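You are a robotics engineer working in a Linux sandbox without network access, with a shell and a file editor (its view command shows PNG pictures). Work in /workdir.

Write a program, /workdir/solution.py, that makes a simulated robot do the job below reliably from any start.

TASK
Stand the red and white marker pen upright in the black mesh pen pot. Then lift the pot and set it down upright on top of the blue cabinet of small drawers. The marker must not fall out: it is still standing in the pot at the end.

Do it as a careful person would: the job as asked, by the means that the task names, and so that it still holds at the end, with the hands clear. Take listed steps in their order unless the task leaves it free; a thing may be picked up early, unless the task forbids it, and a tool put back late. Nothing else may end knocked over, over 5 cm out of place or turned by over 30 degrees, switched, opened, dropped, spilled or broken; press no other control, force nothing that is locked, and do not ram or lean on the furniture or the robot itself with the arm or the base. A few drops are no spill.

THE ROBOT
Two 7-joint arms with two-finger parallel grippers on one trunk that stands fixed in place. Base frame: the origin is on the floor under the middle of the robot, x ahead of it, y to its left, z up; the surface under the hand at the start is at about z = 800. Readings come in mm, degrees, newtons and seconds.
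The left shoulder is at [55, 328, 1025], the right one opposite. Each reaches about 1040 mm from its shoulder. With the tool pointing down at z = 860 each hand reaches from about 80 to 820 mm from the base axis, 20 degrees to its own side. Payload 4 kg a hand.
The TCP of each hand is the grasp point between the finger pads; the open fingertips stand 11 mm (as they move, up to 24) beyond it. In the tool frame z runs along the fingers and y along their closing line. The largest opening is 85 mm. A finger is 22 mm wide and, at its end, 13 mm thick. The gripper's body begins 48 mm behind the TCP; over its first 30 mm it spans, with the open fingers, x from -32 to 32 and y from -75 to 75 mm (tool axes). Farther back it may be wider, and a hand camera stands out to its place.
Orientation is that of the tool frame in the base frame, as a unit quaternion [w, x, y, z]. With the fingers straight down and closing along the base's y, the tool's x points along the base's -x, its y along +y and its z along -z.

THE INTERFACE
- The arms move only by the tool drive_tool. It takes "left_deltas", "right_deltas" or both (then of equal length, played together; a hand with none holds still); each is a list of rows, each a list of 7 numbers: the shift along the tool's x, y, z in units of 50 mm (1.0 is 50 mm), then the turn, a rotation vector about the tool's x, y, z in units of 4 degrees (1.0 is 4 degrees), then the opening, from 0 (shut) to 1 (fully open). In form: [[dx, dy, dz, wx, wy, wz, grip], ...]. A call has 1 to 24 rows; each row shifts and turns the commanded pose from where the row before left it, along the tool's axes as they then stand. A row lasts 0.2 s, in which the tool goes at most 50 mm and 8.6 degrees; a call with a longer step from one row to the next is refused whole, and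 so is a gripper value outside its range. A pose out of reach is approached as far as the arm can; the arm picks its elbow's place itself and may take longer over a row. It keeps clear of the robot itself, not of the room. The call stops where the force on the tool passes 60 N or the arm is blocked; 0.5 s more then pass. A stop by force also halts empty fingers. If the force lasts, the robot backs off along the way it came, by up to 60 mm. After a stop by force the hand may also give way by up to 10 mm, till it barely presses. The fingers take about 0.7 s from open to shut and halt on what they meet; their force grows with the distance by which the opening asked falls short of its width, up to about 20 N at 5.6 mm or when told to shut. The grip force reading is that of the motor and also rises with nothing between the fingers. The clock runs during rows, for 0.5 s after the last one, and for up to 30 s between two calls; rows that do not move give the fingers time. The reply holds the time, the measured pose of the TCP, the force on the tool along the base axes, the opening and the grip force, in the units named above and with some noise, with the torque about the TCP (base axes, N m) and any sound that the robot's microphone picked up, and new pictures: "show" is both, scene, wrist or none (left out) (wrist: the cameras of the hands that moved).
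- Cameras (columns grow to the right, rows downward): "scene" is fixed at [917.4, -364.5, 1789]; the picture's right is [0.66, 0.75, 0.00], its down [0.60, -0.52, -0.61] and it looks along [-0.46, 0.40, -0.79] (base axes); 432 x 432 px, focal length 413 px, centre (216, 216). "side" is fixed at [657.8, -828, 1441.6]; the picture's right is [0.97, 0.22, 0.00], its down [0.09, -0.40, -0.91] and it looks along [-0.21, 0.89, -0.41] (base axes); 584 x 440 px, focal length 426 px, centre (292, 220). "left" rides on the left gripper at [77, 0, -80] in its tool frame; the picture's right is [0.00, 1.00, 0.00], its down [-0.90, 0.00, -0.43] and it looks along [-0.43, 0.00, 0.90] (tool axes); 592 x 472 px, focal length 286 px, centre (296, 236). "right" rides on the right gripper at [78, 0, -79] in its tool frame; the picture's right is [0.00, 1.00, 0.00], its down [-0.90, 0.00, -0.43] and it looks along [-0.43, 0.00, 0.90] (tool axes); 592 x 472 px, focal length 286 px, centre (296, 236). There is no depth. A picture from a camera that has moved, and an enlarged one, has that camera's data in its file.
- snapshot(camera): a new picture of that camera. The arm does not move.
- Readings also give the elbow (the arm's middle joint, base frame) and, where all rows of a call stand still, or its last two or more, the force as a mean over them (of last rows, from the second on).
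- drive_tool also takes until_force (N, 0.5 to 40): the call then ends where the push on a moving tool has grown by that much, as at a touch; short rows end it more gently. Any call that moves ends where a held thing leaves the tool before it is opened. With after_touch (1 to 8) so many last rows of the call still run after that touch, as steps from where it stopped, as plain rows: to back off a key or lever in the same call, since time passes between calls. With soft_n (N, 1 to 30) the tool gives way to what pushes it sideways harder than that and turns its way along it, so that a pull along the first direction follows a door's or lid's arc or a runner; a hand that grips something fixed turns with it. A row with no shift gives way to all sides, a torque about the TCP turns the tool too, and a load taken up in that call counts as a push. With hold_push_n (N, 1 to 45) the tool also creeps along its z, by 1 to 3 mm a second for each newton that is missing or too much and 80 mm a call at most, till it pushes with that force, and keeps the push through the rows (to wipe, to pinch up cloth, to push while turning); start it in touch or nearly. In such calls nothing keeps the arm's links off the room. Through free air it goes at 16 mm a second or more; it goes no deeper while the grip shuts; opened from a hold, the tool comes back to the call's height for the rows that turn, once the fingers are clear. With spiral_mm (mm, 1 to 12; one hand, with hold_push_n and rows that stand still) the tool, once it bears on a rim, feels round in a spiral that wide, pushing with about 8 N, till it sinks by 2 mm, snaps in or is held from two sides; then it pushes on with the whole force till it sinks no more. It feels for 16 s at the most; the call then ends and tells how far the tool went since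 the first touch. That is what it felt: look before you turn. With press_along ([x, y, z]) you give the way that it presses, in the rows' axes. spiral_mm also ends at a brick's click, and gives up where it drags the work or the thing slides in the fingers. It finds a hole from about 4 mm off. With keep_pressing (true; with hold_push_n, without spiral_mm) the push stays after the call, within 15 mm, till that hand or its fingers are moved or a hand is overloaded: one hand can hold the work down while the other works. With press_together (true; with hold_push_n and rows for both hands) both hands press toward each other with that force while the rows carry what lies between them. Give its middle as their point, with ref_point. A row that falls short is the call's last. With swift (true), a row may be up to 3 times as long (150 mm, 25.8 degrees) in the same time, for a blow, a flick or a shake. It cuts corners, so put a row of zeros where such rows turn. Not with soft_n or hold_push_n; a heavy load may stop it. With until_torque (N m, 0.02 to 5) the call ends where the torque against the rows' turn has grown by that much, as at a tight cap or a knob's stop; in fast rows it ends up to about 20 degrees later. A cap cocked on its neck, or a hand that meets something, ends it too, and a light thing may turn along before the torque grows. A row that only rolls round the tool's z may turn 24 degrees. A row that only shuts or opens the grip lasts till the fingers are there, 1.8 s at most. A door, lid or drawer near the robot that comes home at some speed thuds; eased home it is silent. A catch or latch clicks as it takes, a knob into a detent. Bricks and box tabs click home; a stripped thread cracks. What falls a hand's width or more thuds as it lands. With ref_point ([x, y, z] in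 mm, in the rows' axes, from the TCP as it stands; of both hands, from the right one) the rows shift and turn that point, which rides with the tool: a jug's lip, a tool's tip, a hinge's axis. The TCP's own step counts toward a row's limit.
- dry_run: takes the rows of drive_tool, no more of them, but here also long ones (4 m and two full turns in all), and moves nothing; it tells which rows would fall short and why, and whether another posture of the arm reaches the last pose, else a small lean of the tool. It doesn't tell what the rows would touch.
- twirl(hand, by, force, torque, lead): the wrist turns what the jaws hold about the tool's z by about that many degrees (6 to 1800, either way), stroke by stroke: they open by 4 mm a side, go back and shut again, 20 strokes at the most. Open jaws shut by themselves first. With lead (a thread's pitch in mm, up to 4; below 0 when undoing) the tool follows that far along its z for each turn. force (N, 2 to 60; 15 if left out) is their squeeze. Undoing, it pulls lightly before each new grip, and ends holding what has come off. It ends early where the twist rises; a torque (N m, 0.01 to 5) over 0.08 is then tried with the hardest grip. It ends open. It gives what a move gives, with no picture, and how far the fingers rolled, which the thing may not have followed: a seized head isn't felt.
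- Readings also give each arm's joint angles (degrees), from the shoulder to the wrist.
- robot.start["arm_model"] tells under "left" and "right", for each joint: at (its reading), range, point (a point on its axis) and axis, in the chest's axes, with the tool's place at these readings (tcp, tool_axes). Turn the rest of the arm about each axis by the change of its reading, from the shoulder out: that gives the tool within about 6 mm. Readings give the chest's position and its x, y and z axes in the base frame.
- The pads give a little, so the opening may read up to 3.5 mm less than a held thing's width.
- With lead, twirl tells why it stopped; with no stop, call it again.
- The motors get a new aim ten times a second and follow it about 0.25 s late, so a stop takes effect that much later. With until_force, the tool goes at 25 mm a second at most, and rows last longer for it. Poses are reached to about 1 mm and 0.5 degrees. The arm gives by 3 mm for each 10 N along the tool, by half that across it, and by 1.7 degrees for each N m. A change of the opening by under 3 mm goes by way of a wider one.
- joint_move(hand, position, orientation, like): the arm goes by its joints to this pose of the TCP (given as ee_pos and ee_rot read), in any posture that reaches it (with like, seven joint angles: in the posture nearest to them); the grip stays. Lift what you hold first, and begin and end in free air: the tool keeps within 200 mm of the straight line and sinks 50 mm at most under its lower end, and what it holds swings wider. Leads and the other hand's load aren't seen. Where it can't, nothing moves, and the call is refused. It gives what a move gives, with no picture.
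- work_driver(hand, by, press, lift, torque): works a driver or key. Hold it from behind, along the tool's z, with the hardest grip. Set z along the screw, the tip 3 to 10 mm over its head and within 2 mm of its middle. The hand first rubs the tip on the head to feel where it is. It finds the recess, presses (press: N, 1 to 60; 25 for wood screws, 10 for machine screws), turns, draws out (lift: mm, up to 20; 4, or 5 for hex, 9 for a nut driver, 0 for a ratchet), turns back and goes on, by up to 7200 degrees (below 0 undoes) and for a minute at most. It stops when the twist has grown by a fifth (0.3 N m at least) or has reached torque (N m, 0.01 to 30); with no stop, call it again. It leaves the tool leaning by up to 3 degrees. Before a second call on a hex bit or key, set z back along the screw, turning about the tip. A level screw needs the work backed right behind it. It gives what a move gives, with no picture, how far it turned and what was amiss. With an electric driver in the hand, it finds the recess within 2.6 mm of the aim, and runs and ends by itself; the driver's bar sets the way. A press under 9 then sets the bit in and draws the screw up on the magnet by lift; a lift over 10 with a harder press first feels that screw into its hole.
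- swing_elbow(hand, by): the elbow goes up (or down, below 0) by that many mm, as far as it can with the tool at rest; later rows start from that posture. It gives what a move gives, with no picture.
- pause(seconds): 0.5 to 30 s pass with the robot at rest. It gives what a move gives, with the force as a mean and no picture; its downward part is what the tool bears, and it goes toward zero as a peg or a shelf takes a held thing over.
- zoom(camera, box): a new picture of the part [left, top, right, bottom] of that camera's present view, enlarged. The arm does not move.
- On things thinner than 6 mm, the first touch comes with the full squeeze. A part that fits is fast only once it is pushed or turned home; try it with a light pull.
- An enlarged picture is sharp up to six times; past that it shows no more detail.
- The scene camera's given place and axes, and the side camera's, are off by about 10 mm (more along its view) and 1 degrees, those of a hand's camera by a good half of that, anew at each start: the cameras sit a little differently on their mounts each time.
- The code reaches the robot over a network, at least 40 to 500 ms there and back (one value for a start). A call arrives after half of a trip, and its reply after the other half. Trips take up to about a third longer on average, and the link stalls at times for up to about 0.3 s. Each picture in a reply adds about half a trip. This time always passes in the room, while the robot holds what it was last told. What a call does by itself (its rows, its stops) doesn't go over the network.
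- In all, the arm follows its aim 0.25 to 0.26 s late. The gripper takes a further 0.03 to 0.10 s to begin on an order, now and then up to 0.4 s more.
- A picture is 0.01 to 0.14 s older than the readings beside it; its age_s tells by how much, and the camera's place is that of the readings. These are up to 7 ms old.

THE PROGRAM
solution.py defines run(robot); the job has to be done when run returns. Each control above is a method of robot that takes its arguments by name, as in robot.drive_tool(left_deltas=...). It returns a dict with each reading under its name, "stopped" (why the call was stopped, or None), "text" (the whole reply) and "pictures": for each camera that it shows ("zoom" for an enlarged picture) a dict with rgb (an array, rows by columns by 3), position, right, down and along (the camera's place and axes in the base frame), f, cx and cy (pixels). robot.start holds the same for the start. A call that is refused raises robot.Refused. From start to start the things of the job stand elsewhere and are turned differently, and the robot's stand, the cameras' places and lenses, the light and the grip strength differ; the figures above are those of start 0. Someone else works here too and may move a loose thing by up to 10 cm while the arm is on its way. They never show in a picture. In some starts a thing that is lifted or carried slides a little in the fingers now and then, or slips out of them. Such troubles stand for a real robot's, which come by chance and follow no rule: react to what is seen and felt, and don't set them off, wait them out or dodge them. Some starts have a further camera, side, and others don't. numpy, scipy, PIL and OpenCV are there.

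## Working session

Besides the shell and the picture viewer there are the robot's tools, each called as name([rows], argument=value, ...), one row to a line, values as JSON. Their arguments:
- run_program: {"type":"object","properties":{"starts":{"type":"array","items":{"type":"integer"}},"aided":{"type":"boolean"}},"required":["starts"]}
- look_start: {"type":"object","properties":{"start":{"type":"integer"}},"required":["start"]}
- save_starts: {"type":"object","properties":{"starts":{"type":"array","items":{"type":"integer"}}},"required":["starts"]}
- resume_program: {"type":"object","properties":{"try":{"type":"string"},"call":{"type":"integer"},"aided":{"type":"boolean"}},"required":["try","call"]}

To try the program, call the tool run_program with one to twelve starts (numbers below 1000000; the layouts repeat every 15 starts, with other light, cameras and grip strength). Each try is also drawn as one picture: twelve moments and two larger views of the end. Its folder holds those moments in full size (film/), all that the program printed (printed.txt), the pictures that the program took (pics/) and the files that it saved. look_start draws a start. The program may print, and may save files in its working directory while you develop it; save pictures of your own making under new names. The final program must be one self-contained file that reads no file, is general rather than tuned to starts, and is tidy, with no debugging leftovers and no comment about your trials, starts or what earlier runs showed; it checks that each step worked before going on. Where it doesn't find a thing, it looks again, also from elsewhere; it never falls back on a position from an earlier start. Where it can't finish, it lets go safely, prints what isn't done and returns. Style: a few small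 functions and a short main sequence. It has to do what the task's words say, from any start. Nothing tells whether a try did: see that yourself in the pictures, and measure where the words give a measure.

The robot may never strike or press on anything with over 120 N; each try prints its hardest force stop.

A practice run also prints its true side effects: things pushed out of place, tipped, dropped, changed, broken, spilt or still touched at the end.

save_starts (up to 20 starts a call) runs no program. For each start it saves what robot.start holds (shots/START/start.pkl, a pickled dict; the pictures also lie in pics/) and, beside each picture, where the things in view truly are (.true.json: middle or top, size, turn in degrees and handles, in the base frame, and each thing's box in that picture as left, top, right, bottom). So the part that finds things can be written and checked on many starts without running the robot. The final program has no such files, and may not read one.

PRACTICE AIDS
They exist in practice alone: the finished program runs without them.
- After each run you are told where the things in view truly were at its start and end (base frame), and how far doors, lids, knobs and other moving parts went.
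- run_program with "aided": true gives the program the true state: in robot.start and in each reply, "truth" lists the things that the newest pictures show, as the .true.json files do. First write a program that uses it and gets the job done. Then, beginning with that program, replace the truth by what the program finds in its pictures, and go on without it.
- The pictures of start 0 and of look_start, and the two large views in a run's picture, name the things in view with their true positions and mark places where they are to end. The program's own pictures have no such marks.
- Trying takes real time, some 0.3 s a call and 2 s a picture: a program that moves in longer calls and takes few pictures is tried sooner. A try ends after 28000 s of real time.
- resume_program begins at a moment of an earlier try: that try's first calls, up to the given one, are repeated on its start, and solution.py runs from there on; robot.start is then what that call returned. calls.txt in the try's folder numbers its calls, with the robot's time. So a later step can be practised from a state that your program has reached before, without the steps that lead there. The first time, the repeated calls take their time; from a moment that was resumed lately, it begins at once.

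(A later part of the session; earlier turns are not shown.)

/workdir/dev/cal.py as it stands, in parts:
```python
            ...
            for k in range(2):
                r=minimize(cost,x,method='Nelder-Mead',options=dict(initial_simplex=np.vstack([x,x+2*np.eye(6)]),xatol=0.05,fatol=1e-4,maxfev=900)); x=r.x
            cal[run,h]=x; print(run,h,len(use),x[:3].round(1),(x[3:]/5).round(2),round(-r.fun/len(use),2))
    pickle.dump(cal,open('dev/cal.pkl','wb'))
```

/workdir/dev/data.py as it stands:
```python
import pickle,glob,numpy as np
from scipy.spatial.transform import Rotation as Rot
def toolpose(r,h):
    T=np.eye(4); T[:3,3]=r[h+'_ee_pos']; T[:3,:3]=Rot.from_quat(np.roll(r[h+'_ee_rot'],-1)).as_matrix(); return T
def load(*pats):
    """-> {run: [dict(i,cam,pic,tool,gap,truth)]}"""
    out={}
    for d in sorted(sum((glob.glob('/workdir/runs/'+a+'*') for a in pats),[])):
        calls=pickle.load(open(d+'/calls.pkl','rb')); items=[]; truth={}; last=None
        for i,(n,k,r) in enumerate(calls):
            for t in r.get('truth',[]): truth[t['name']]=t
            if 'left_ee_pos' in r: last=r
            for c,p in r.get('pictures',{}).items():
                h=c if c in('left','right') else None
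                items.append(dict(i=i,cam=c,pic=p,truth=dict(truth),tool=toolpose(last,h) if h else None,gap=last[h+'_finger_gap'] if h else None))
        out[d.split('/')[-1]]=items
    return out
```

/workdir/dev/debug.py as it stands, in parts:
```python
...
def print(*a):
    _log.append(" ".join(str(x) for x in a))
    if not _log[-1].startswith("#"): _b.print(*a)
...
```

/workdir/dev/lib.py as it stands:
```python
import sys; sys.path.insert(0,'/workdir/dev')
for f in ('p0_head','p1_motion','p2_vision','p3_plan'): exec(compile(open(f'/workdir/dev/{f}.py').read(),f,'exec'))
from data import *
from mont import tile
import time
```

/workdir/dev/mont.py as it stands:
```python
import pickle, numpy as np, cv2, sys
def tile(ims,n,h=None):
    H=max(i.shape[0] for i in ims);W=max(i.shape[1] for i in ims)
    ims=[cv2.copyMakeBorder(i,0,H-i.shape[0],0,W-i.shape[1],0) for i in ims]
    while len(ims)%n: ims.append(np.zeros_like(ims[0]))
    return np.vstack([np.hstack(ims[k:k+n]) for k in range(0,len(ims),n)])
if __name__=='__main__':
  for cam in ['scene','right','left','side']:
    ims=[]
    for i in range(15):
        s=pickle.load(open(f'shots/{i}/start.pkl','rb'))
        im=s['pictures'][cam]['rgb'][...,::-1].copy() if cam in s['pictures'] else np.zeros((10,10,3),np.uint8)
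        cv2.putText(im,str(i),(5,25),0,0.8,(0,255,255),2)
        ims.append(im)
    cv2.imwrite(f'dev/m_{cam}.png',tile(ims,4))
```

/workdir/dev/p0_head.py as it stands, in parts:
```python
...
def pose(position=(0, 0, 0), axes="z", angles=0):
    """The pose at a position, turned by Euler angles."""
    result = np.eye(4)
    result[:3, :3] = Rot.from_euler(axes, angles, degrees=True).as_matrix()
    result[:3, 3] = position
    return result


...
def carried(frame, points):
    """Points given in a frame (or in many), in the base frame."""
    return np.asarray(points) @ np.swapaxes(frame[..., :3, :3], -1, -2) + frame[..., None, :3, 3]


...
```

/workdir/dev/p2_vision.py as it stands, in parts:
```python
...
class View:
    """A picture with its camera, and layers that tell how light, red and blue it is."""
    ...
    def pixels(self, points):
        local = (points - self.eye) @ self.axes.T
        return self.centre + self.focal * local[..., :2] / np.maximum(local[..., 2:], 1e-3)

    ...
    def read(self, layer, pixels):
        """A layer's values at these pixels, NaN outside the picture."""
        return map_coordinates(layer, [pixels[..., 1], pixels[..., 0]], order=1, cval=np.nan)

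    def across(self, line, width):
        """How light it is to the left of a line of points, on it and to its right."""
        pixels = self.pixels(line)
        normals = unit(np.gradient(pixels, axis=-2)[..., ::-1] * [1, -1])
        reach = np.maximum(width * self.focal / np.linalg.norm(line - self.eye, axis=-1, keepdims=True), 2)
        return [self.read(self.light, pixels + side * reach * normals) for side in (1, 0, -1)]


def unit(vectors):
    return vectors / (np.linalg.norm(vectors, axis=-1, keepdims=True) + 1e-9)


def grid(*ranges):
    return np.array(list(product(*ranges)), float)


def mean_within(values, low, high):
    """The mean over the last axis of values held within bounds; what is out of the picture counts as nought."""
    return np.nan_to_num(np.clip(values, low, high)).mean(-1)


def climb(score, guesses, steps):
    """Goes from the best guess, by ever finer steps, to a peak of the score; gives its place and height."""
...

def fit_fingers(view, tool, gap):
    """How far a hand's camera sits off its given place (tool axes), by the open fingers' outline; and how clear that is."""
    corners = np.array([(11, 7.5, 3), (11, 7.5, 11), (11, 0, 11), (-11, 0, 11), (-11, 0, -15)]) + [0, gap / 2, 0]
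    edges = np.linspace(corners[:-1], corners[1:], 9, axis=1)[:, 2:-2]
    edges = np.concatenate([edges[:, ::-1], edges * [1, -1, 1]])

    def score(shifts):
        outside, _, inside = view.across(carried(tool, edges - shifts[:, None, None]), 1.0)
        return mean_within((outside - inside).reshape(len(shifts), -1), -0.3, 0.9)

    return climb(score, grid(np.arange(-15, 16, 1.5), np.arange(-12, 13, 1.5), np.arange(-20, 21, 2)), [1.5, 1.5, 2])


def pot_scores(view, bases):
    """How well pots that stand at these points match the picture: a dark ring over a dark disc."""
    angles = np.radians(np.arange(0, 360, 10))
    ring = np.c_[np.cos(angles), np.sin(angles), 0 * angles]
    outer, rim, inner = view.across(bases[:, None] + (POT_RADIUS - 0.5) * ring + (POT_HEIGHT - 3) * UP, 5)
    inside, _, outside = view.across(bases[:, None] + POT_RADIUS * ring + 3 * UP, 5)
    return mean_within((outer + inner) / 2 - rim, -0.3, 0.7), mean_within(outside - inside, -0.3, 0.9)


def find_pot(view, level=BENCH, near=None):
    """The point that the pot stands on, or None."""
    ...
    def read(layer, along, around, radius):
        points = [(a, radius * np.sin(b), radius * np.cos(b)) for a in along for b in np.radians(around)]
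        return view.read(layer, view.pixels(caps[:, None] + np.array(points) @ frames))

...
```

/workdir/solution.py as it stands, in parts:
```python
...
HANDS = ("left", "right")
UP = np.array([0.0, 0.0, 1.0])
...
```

View /workdir/dev/v.png

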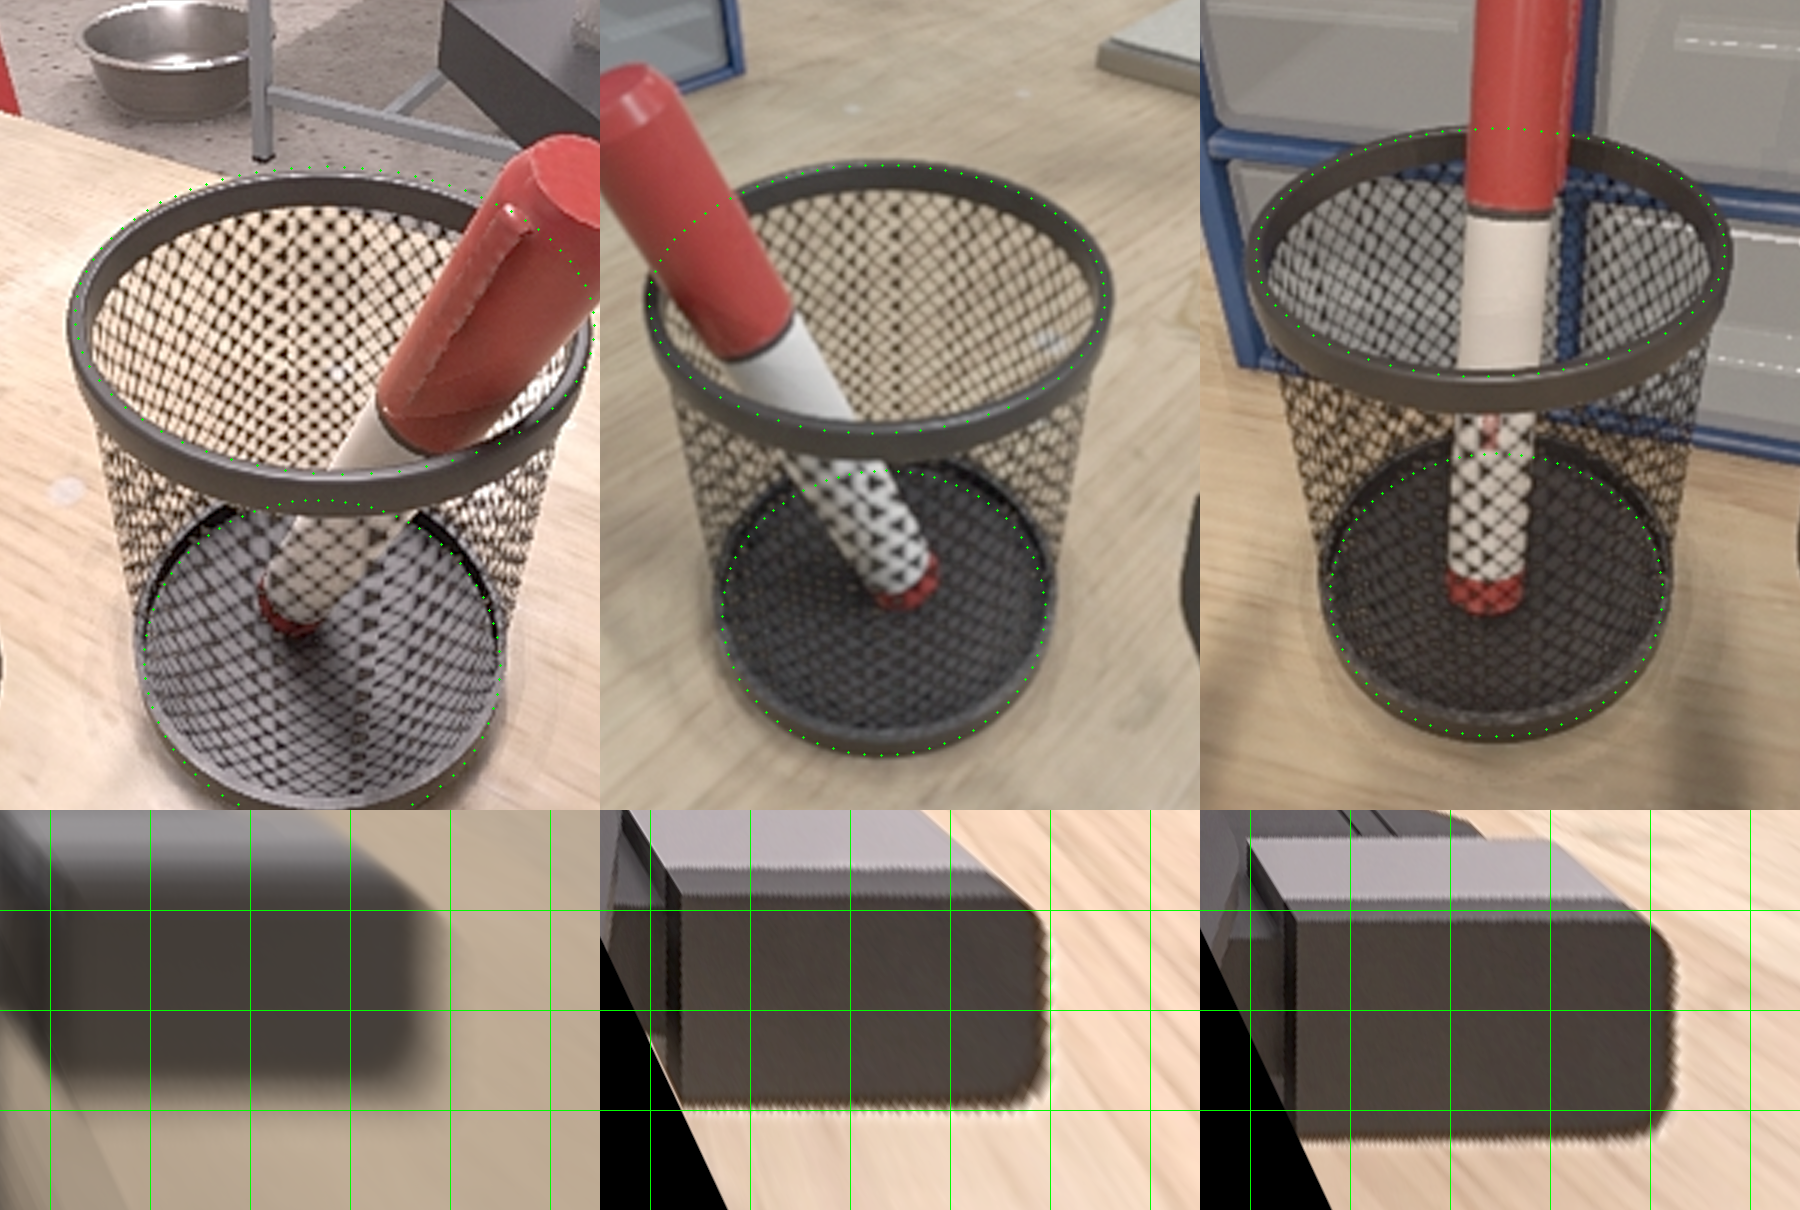

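```bash
cd /workdir && sed -i 's/(POT_RADIUS - 0.5) \* ring/(POT_RADIUS + 0.5) * ring/; s/bases\[:, None\] + POT_RADIUS \* ring + 3 \* UP, 5/bases[:, None] + (POT_RADIUS + 2) * ring + 3 * UP, 4/' dev/p2_vision.py && python3 dev/cal.py > /tmp/cal.txt; cat > dev/t.py <<'E'
from lib import *
from scipy.optimize import minimize
D=load('006','007','008'); cal=pickle.load(open('dev/cal.pkl','rb'))
X=np.array(list(cal.values())); print('truth cal mean',X.mean(0).round(1),'sd',X.std(0).round(1))
def edges_of(m,gap):
    w,tx,tz,th,oy=m
    a=np.array([(tx+.7,th,tz-7),(tx,th,tz),(0,0,0),(0,0,0)]);
    segs=np.array([[(11,th,-1),(11,th,6)],[(tx,th-1.5,tz),(tx,1.5,tz)],[(6,0,11),(-6,0,11)],[(-w,0,5),(-w,0,-14)]],float)+[0,gap/2+oy,0]
    e=np.linspace(segs[:,0],segs[:,1],5,axis=1)
    return np.concatenate([e[:, ::-1], e * [1, -1, 1]])
def sc(view,tool,e,P):
    P=np.atleast_2d(P); E=e-P[:,None,None,:3]
    if P.shape[1]>3:
        E=E+P[:,3,None,None,None]*e[...,1:2]/42*np.array([0.8,0,0.6])
    o,_,i=view.across(carried(tool,E),0.8)
    return mean_within((o-i).reshape(len(P),-1),-1,1)
clean=[]
m=np.array([11,10.1,9.2,7.5,0])
for run,items in D.items():
    for it in items:
        if it['tool'] is not None and it['gap']>84 and it['i']>0 and it['i']<36 and 900<it['tool'][2,3]<1000:
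            view=View(it['pic']); v=cv2.GaussianBlur(it['pic']['rgb'].astype(float),(0,0),0.7).max(2); view.light=np.clip(v/np.percentile(v,75),0.3,0.8)*2
            e=edges_of(m,it['gap'])
            s,q=climb(lambda P:sc(view,it['tool'],e,P),grid(np.arange(-15, 16, 1.5), np.arange(-12, 13, 1.5), np.arange(-20, 21, 2),[0]),[1.5,1.5,2,0.5])
            print(run,it['i'],s.round(1),round(q,2))
            if q>0.75: clean.append([view,it,s])
for k in range(4):
    f=lambda m:-np.mean([sc(v,it['tool'],edges_of(np.r_[m,0],it['gap']),s)[0] for v,it,s in clean])
    r=minimize(f,m[:4],method='Nelder-Mead',options=dict(initial_simplex=np.vstack([m[:4],m[:4]+0.5*np.eye(4)]),xatol=0.02,fatol=1e-4)); m=np.r_[r.x,0]; print(m.round(2),r.fun)
    for c in clean:
        e=edges_of(m,c[1]['gap']); c[2]=climb(lambda P:sc(c[0],c[1]['tool'],e,P),c[2][None],[1,1,1,0.3])[0]
E
python3 dev/t.py
```

```text
truth cal mean [ 1.2 -0.2 -0.6  0.8 -1.2 -0.9] sd [3.4 3.7 5.8 2.3 1.7 2.2]
006_start1 10 [-4.2  4.1  1.4 -0.1] 0.74
006_start1 35 [ 0.7 -4.2 12.5  0.3] 0.47
006_start2 14 [-4.1  2.4  8.4 -0.4] 0.7
007_start0 14 [  5.9  -2.4 -10.9  -0.6] 0.84
007_start13 12 [ 0.8 -3.5 -7.9  0.2] 0.76
007_start3 12 [ 0.4 -0.7 -3.1 -0.3] 0.8
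007_start4 14 [-1.3 -0.6  3.9 -0.3] 0.81
007_start5 14 [-5.3  2.6 15.9  0.4] 0.63
007_start6 14 [ 4.4  5.6 -5.1 -0.2] 0.39
007_start7 11 [-2.8  3.8  3.9  0. ] 0.79
007_start8 14 [ 7.3 -0.7 -3.7  0.2] 0.75
007_start8 35 [ 7.5 -0.8 -4.2  0.2] 0.69
008_start10 12 [-6.2  1.1  1.7 -0.4] 0.71
008_start11 12 [  0.8   3.7 -13.    0. ] 0.81
008_start11 27 [  1.3   3.5 -13.4   0. ] 0.8
008_start12 14 [-1.6  0.  -3.1 -0.5] 0.5
008_start14 14 [-0.8  4.5 -2.2  0.2] 0.75
008_start14 29 [  1.8  -0.8 -10.   -0. ] 0.79
008_start15 14 [-1.3  4.8 -1.5 -0.1] 0.86
008_start15 35 [-1.8  5.  -1.6  0.1] 0.8
008_start16 14 [ 6.5 -1.1 -8.9 -0. ] 0.75
008_start17 14 [ 0.1  1.9  2.4 -0.1] 0.71
008_start18 14 [ 1.8  2.9 -4.4 -0.3] 0.77
008_start19 10 [-1.2 -6.5  4.8  0.2] 0.78
008_start9 16 [ 1.2 -2.1  5.9  0.1] 0.7
[10.13  7.61 12.55  6.68  0.  ] -0.8696294064989444
[10.28  7.36 12.59  6.52  0.  ] -0.8905644807927957
[10.47  7.27 12.55  6.38  0.  ] -0.8979620993425859
[10.59  7.18 12.53  6.29  0.  ] -0.9025504948005821
```

```bash
cd /workdir && python3 - <<'E'
import re
s=open('dev/p2_vision.py').read()
a=s.index('    corners = np.array([(11, 7.5, 3)'); b=s.index('    edges = np.concatenate([edges[:, ::-1]')
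s=s[:a]+'''    ends = [[(11, 6.4, -1), (11, 6.4, 6)], [(9.7, 5, 9), (9.7, 1.5, 9)], [(6, 0, 11), (-6, 0, 11)],
            [(-10.6, 0, 5), (-10.6, 0, -14)]]
    edges = np.array([np.linspace(*pair, 5) for pair in ends]) + [0, gap / 2, 0]
'''+s[b:]
open('dev/p2_vision.py','w').write(s)
E
cat > dev/t.py <<'E'
from lib import *
D=load('006','007','008'); cal=pickle.load(open('dev/cal.pkl','rb'))
res={}
for run,items in D.items():
    for h in HANDS:
        out=[]
        for it in items:
            if it['cam']==h and it['gap']>84 and (it['tool'][2,3]<1000 or it['i']<11):
                view=View(it['pic']); s,q=fit_fingers(view,it['tool'],it['gap'])
                v=cv2.GaussianBlur(it['pic']['rgb'].astype(float),(0,0),0.7).max(2); view.light=np.clip(v/np.percentile(v,75),0.3,0.8)*1.8
                s2,q2=fit_fingers(view,it['tool'],it['gap'])
                out.append((it['i'],s,q,s2,q2))
        res[run,h]=out
        b=max(out,key=lambda o:o[2])
        ref=''
        if (run,h) in cal:
            x=cal[run,h]; ref=(x[:3]+np.cross(np.radians(x[3:]/5),[-77,0,90])-b[1]).round(1)
        print(run[4:],h,b[1].round(1),ref,' '.join(f"{i}:{np.linalg.norm(s-b[1]):.0f}/{q:.2f},{np.linalg.norm(s2-b[1]):.0f}/{q2:.2f}" for i,s,q,s2,q2 in out))
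E
python3 dev/t.py
```

```text
start1 left [ 2.  -4.5 10.8] [ 1.6 -0.3  0.4] 0:0/0.62,0/0.55 3:1/0.42,6/0.31 35:5/0.48,1/0.45 38:0/0.61,1/0.55 41:27/0.38,25/0.28
start1 right [-5.8  2.9  0.8]  0:0/0.78,0/0.75 6:8/0.46,8/0.41 10:2/0.77,2/0.75
start2 left [ 2.2  1.9 -4.7] [ 3.   2.5 -0.8] 0:0/0.80,0/0.76 5:6/0.36,8/0.31 40:3/0.60,3/0.56 43:3/0.60,3/0.58 46:3/0.47,4/0.42
start2 right [-4.5  2.4  7.4] [ 1.1 -2.3 -1.5] 0:2/0.71,1/0.69 10:5/0.45,3/0.43 14:0/0.73,0/0.70
start0 left [  5.1  -2.2 -11. ]  0:8/0.61,1/0.60 5:27/0.44,9/0.39 14:0/0.88,0/0.85
start0 right [-6.8  2.8 -3.6] [ 2.2 -1.1 -4.4] 0:0/0.76,0/0.77 10:2/0.69,2/0.68 43:2/0.58,3/0.52 45:2/0.58,2/0.48 48:3/0.51,3/0.42
start13 left [-6.   5.2  6.9]  0:0/0.61,0/0.61 3:1/0.56,1/0.47
start13 right [ 0.3 -2.2 -8.5]  0:0/0.75,0/0.75 6:2/0.44,2/0.43 12:1/0.74,1/0.73 39:3/0.61,3/0.57 41:4/0.59,4/0.56 44:24/0.37,4/0.32
start3 left [-2.8 -2.5 -5.8] [3.8 1.8 0.2] 0:0/0.66,1/0.60 3:3/0.45,7/0.35 37:3/0.62,3/0.56 39:3/0.62,3/0.57 42:4/0.38,3/0.31
start3 right [ 0.2 -0.6 -4.2]  0:1/0.71,1/0.68 8:5/0.46,4/0.41 12:0/0.80,1/0.79
start4 left [-7.3  4.  -1.4] [ 5.7 -0.3 -5.1] 0:0/0.62,0/0.58 5:3/0.47,3/0.37 41:4/0.60,4/0.54 43:3/0.62,4/0.56 46:3/0.51,3/0.44
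start4 right [-1.9 -1.   4. ]  0:2/0.67,1/0.64 10:7/0.50,8/0.42 14:0/0.80,0/0.77
start5 left [-4.  -4.5  3.4] [3.5 0.  0.1] 0:0/0.84,1/0.78 5:7/0.38,7/0.35 39:3/0.62,3/0.58 41:3/0.59,2/0.53 44:3/0.51,3/0.43
start5 right [-4.4  2.4 14.8]  0:3/0.57,3/0.56 10:2/0.47,5/0.43 14:0/0.61,1/0.60
start6 left [ 0.9 -2.8 -2.2] [ 2.8 -3.2 -2.1] 0:0/0.82,1/0.78 5:2/0.42,2/0.35 41:3/0.57,4/0.52 43:3/0.58,4/0.54 46:3/0.46,3/0.42
start6 right [-3.3  3.2 -0.4]  0:0/0.71,0/0.68 10:9/0.46,8/0.39 14:8/0.45,8/0.36
start7 left [-3.3  3.8  3.5] [ 5.  -0.2 -5.4] 0:1/0.50,2/0.49 3:1/0.54,5/0.42 11:0/0.88,1/0.84 40:2/0.63,3/0.59 42:2/0.65,2/0.59 45:2/0.54,2/0.43
start7 right [-11.1  -1.8  14.6]  0:0/0.72,0/0.71 6:8/0.44,7/0.37
start8 left [-1.3  0.5 14.4] [ 1.4  0.1 -3.8] 0:2/0.57,2/0.53 5:1/0.42,1/0.37 60:0/0.61,0/0.61 62:0/0.61,1/0.61 65:1/0.52,1/0.45
start8 right [ 7.3 -0.3 -4.6]  0:1/0.65,1/0.64 10:8/0.45,7/0.39 14:0/0.80,0/0.78 35:1/0.64,0/0.68
start10 left [-2.3 -4.3 -2.8]  0:0/0.64,0/0.60 5:2/0.50,2/0.38
start10 right [-6.6  0.8  1.6] [ 2.6  1.  -5.6] 0:1/0.72,1/0.70 8:6/0.50,2/0.46 12:0/0.79,0/0.74 37:1/0.58,1/0.52 39:1/0.65,1/0.55 42:1/0.54,2/0.49
start11 left [  2.9   2.1 -12.3]  0:0/0.54,0/0.56 5:3/0.47,3/0.36
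start11 right [  0.5   3.6 -13.3]  0:3/0.74,2/0.71 8:8/0.51,8/0.47 12:0/0.84,0/0.81 27:1/0.80,0/0.80 52:3/0.61,2/0.61 54:3/0.63,3/0.59 57:2/0.47,3/0.40
start12 left [4.1 0.5 3.7]  0:0/0.66,1/0.60 5:1/0.42,1/0.35
start12 right [-2.1  2.2 -4.4] [ 3.3 -0.6  0.7] 0:0/0.71,1/0.66 10:8/0.43,3/0.41 14:16/0.52,2/0.47 41:3/0.58,3/0.51 43:2/0.64,3/0.54 46:21/0.37,22/0.33
start14 left [-1.3  4.6 -2.3] [ 1.7 -0.2  0.4] 0:2/0.70,2/0.62 5:1/0.46,8/0.41 14:0/0.78,0/0.73 56:2/0.60,2/0.56 58:2/0.60,2/0.55 61:1/0.48,1/0.37
start14 right [  1.2  -0.8 -10.2]  0:3/0.66,3/0.58 10:8/0.44,1/0.44 29:0/0.80,0/0.78
start15 left [-1.9  4.9 -1.6]  0:2/0.56,0/0.53 5:7/0.44,5/0.38 14:0/0.88,0/0.85 35:0/0.85,1/0.79
start15 right [ 11.1   3.5 -10.3]  0:0/0.81,1/0.76 10:4/0.66,3/0.64 66:3/0.62,4/0.52 68:3/0.62,3/0.55 71:4/0.50,4/0.40
start16 left [7.  6.4 3.9]  0:2/0.54,2/0.51 5:1/0.40,1/0.33 39:1/0.58,1/0.51 41:0/0.59,1/0.51 44:7/0.34,7/0.28
start16 right [ 6.1 -1.  -9.1]  0:1/0.72,1/0.69 10:6/0.48,6/0.43 14:0/0.76,0/0.75
start17 left [ 3.6 -4.5 -6.1] [ 2.1  1.8 -4.4] 0:0/0.76,0/0.72 5:6/0.36,6/0.28 40:2/0.58,2/0.52 42:1/0.58,1/0.53 45:2/0.48,2/0.42
start17 right [-0.4  2.   2.3] [ 0.6 -4.2 -0.5] 0:0/0.75,1/0.74 10:7/0.47,6/0.40 14:0/0.79,0/0.73
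start18 left [-1.1  1.6  5.4] [ 4.2  2.1 -2.4] 0:0/0.63,0/0.60 5:6/0.38,6/0.32 39:4/0.57,4/0.54 41:4/0.59,4/0.56 44:13/0.31,16/0.26
start18 right [ 1.4  3.1 -5.3]  0:1/0.72,1/0.70 10:6/0.47,5/0.42 14:0/0.80,1/0.78
start19 left [-6.8 -4.1  4.5] [ 4.9 -3.  -4.4] 0:0/0.82,0/0.75 3:8/0.49,8/0.36 37:3/0.63,3/0.55 39:3/0.63,3/0.56 42:4/0.54,4/0.48
start19 right [-0.9 -6.5  3.2]  0:1/0.71,1/0.71 6:9/0.50,9/0.42 10:0/0.83,1/0.79
start9 left [  5.8   2.6 -11.7]  0:0/0.63,0/0.56 5:2/0.40,2/0.35
start9 right [ 1.4 -2.2  4.5] [ 3.4  1.  -6. ] 0:1/0.67,1/0.63 10:6/0.45,14/0.38 16:0/0.77,0/0.74 41:2/0.60,2/0.56 43:2/0.61,2/0.56 46:2/0.49,2/0.42
```

```bash
cd /workdir && cat > dev/t.py <<'E'
from lib import *
D=load('006','007','008')
def model(kind):
    ends = [[(11, 6.4, -1), (11, 6.4, 6)], [(9.7, 5, 9), (9.7, 1.5, 9)], [(6, 0, 11), (-6, 0, 11)], [(-10.6, 0, 5), (-10.6, 0, -14)]]
    if kind==1: ends=ends[1:]+[[(7,0,11),(-7,0,11)]]
    if kind==2: ends=ends[1:]+[[(-10.6, 0, -5), (-10.6, 0, -20)],[(7,0,11),(-7,0,11)]]
    e = np.array([np.linspace(*pair, 5) for pair in ends]) + [0, 42.6, 0]
    return np.concatenate([e[:, ::-1], e * [1, -1, 1]])
G=grid(np.arange(-16, 17, 2), np.arange(-12, 13, 1.5), np.arange(-20, 21, 2))
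def fit(view,tool,e,mode,w):
    def score(sh):
        o,_,i=view.across(carried(tool,e-sh[:,None,None]),w)
        d=np.nan_to_num(np.clip(o-i,-0.3,1.0)).reshape(len(sh),2,-1).mean(-1)
        return d.mean(1) if mode==0 else (d.mean(1)+d.min(1))/2
    return climb(score,G,[2,1.5,2])
its=[(run,it) for run,items in D.items() for it in items if it['tool'] is not None and it['gap']>84 and it['i']>0 and it['tool'][2,3]<1000 and (it['tool'][2,3]>880)]
print(len(its))
for kind,mode,lay,w in [(0,0,'log',1),(0,1,'log',1),(1,1,'log',1),(2,1,'log',1),(0,1,'lin',1),(2,1,'lin',1),(0,1,'log',1.5),(2,1,'log',1.5)]:
    out=[]
    for run,it in its:
        view=View(it['pic'])
        if lay=='lin':
            v=cv2.GaussianBlur(it['pic']['rgb'].astype(float),(0,0),0.7).max(2); view.light=np.clip(v/np.percentile(v,75),0.2,0.9)*1.5
        s,q=fit(view,it['tool'],model(kind),mode,w); out.append((run,it['cam'],abs(it['tool'][2,2])>0.5,s,q))
    if kind==0 and mode==0:
        ref={(o[0],o[1]):max([p for p in out if p[:2]==o[:2]],key=lambda p:p[4])[3] for o in out}
    err=np.array([o[3]-ref[o[0],o[1]] for o in out]); q=np.array([o[4] for o in out]); vert=np.array([o[2] for o in out]); bad=np.linalg.norm(err,axis=1)>5
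    print(kind,mode,lay,w,'bad',np.sort(q[bad]).round(2),'vert q',np.sort(q[vert&~bad])[:4].round(2),'hor q',np.sort(q[~vert&~bad])[:5].round(2),np.median(q[~vert]).round(2),'hor err',err[~vert&~bad].mean(0).round(1),err[~vert&~bad].std(0).round(1),'vert',err[vert&~bad].mean(0).round(1),err[vert&~bad].std(0).round(1))
E
python3 dev/t.py
```

```text
64
0 0 log 1 bad [0.51] vert q [0.48 0.52 0.66 0.66] hor q [0.61 0.61 0.62 0.62 0.62] 0.65 hor err [0.4 0.1 0. ] [0.9 0.6 0.6] vert [-0.1 -0.1 -0. ] [0.5 0.4 0.1]
0 1 log 1 bad [0.44] vert q [0.32 0.59 0.65 0.72] hor q [0.44 0.57 0.58 0.58 0.59] 0.64 hor err [ 0.5  0.1 -0.1] [1.  0.6 0.8] vert [ 0. -0.  0.] [0.2 0.1 0.2]
1 1 log 1 bad [0.33] vert q [0.66 0.76 0.8  0.83] hor q [0.77 0.79 0.79 0.81 0.82] 0.88 hor err [0.6 0.1 0.2] [0.9 0.6 0.6] vert [ 0.2 -0.1  0.2] [0.4 0.4 0.3]
2 1 log 1 bad [0.41] vert q [0.59 0.74 0.76 0.82] hor q [0.66 0.79 0.83 0.84 0.86] 0.9 hor err [0.6 0.1 0.2] [0.9 0.6 0.6] vert [ 0.1 -0.1  0.2] [0.4 0.4 0.3]
0 1 lin 1 bad [0.33] vert q [0.25 0.53 0.6  0.62] hor q [0.46 0.49 0.5  0.51 0.52] 0.6 hor err [-0.   0.1  0.6] [1.  0.5 0.7] vert [-0.1 -0.1  0.3] [0.2 0.2 0.3]
2 1 lin 1 bad [0.3] vert q [0.48 0.67 0.69 0.7 ] hor q [0.65 0.68 0.73 0.73 0.76] 0.83 hor err [0.1 0.1 0.8] [0.9 0.6 0.7] vert [-0.2 -0.2  0.5] [0.3 0.4 0.4]
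0 1 log 1.5 bad [0.31 0.48] vert q [0.62 0.72 0.77 0.78] hor q [0.61 0.62 0.63 0.65 0.65] 0.69 hor err [ 1.5  0.1 -0.9] [1.  0.6 0.6] vert [ 0.5  0.  -0.6] [0.5 0.2 0.5]
2 1 log 1.5 bad [0.43] vert q [0.62 0.78 0.83 0.86] hor q [0.75 0.84 0.89 0.89 0.9 ] 0.94 hor err [ 1.7  0.2 -0.6] [1.  0.6 0.7] vert [ 0.8 -0.1 -0.3] [0.7 0.6 0.6]
```

```bash
cd /workdir && python3 - <<'E'
s=open('dev/p2_vision.py').read()
a=s.index('def fit_fingers'); b=s.index('def pot_scores')
s=s[:a]+'''def fit_fingers(view, tool, gap):
    """How far a hand's camera sits off its given place, in tool axes, by the open fingers' outline; or None."""
    ends = [[(9.7, 5, 9), (9.7, 1.5, 9)], [(7, 0, 11), (-7, 0, 11)], [(-10.6, 0, 5), (-10.6, 0, -14)]]
    edges = np.array([np.linspace(*pair, 5) for pair in ends]) + [0, gap / 2, 0]
    edges = np.concatenate([edges[:, ::-1], edges * [1, -1, 1]])

    def score(shifts):
        outside, _, inside = view.across(carried(tool, edges - shifts[:, None, None]), 1)
        fingers = mean_within((outside - inside).reshape(len(shifts), 2, -1), -0.3, 1)
        return (fingers.mean(1) + fingers.min(1)) / 2

    return climb(score, grid(range(-18, 19, 2), np.arange(-15, 16, 1.5), range(-24, 25, 2)), [2, 1.5, 2])


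'''+s[b:]
open('dev/p2_vision.py','w').write(s)
E
cat > dev/seq.py <<'E'
from lib import *
def sequence(*pats):
    D=load(*pats)
    for run,items in D.items():
        sh={h:np.zeros(3) for h in HANDS}
        for it in items:
            it['q']=0
            if it['tool'] is not None:
                if it['gap']>84:
                    s,q=fit_fingers(View(it['pic']),it['tool'],it['gap']); it['q']=q; it['d']=s-sh[it['cam']]
                    if q>0.6: sh[it['cam']]=s
                it['shift']=it['tool'][:3,:3]@sh[it['cam']]
            else: it['shift']=np.zeros(3)
    return D
def view_of(it):
    v=View(it['pic']); v.eye=v.eye+it['shift']; return v
if __name__=='__main__':
    pickle.dump(sequence('006','007','008'),open('/tmp/seq.pkl','wb'))
E
mv dev/seq.py dev/sq.py; python3 dev/sq.py; cat > dev/t.py <<'E'
from sq import *
D=pickle.load(open('/tmp/seq.pkl','rb'))
print('accepted jumps >4',[(r[4:],it['i'],it['d'].round().tolist(),round(it['q'],2)) for r,I in D.items() for it in I if it['q']>0.6 and it['i']>0 and np.linalg.norm(it['d'])>4])
rows={}
acc=[]
for run,items in D.items():
    for it in items:
        if it['tool'] is None or 'pen pot' not in it['truth']: continue
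        T=it['tool']; v=view_of(it); c=np.array(it['truth']['pen pot']['centre'])-[0,0,49]
        if (abs(c[2]-800)<2 or abs(c[2]-1100)<2) and not 60<it['gap']<84:
            p,q=find_pot(v,c[2],c); d=np.linalg.norm(v.eye-c)
            if q>0.45:
                u=unit((c-v.eye)*[1,1,0]); e=p-c
                key='top' if c[2]>1000 else 'far' if d>400 else 'other' if it['gap']<84 or abs(T[2,2])>0.4 else 'pre110' if d>260 else 'pre60' if d>200 else 'at'
                rows.setdefault(key,[]).append([e@u,e@np.cross(UP,u),q])
        tr=it['truth'].get('marker pen')
        if tr and abs(tr['centre'][2]-809)<1 and 860<T[2,3]<950 and it['i']>0 and it['gap']>40:
            F=pose(tr['centre'],'z',tr['yaw']); l=np.linalg.inv(F)@T
            if abs(l[1,3])>5: continue
            A,B=np.meshgrid(np.arange(-80,80,0.1),np.arange(-15,15,0.1))
            P=carried(F,np.stack([A,B,np.sqrt(np.maximum(81-B**2,0))],-1)); px=v.pixels(P).astype(np.float32)
            acc.append(cv2.remap(it['pic']['rgb'][...,::-1].copy(),px[...,0],px[...,1],cv2.INTER_LINEAR).astype(float))
for k,r in rows.items():
    r=np.array(r); print(k,len(r),'mean',r.mean(0).round(2),'sd',r.std(0).round(2),'max',abs(r[:,:2]).max(0).round(1),'minq',r[:,2].min().round(2))
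ov=[np.mean(acc,0).astype(np.uint8)]+[a.astype(np.uint8) for a in acc[::9]]
for m in ov:
    for z in range(-70,71,10): cv2.line(m,(int((z+80)*10),0),(int((z+80)*10),60 if z else 300),(0,255,0),1)
cv2.imwrite('dev/v.png',np.vstack(ov))
E
python3 dev/t.py
```

```text
accepted jumps >4 [('start1', 35, [3.0, -4.0, 11.0], np.float64(0.72)), ('start0', 14, [5.0, -2.0, -11.0], np.float64(0.97)), ('start4', 41, [-4.0, 4.0, 1.0], np.float64(0.86)), ('start7', 11, [-3.0, 4.0, 4.0], np.float64(0.96)), ('start16', 39, [6.0, 7.0, 4.0], np.float64(0.82)), ('start18', 39, [1.0, 4.0, 7.0], np.float64(0.81))]
far 76 mean [-1.    0.12  0.68] sd [5.39 3.79 0.09] max [16.9 11.1] minq 0.47
other 27 mean [-0.37  0.58  0.54] sd [2.88 1.15 0.1 ] max [5.6 3.5] minq 0.45
pre110 20 mean [ 0.85 -0.33  0.91] sd [1.15 0.67 0.06] max [2.6 1.7] minq 0.82
pre60 20 mean [ 0.61 -0.18  0.87] sd [0.87 0.56 0.06] max [1.9 1.1] minq 0.77
at 20 mean [-0.73  0.37  0.54] sd [1.36 0.57 0.04] max [3.5 1.3] minq 0.48
top 28 mean [-1.33 -0.18  0.62] sd [1.32 0.81 0.11] max [3.6 2.3] minq 0.45
```

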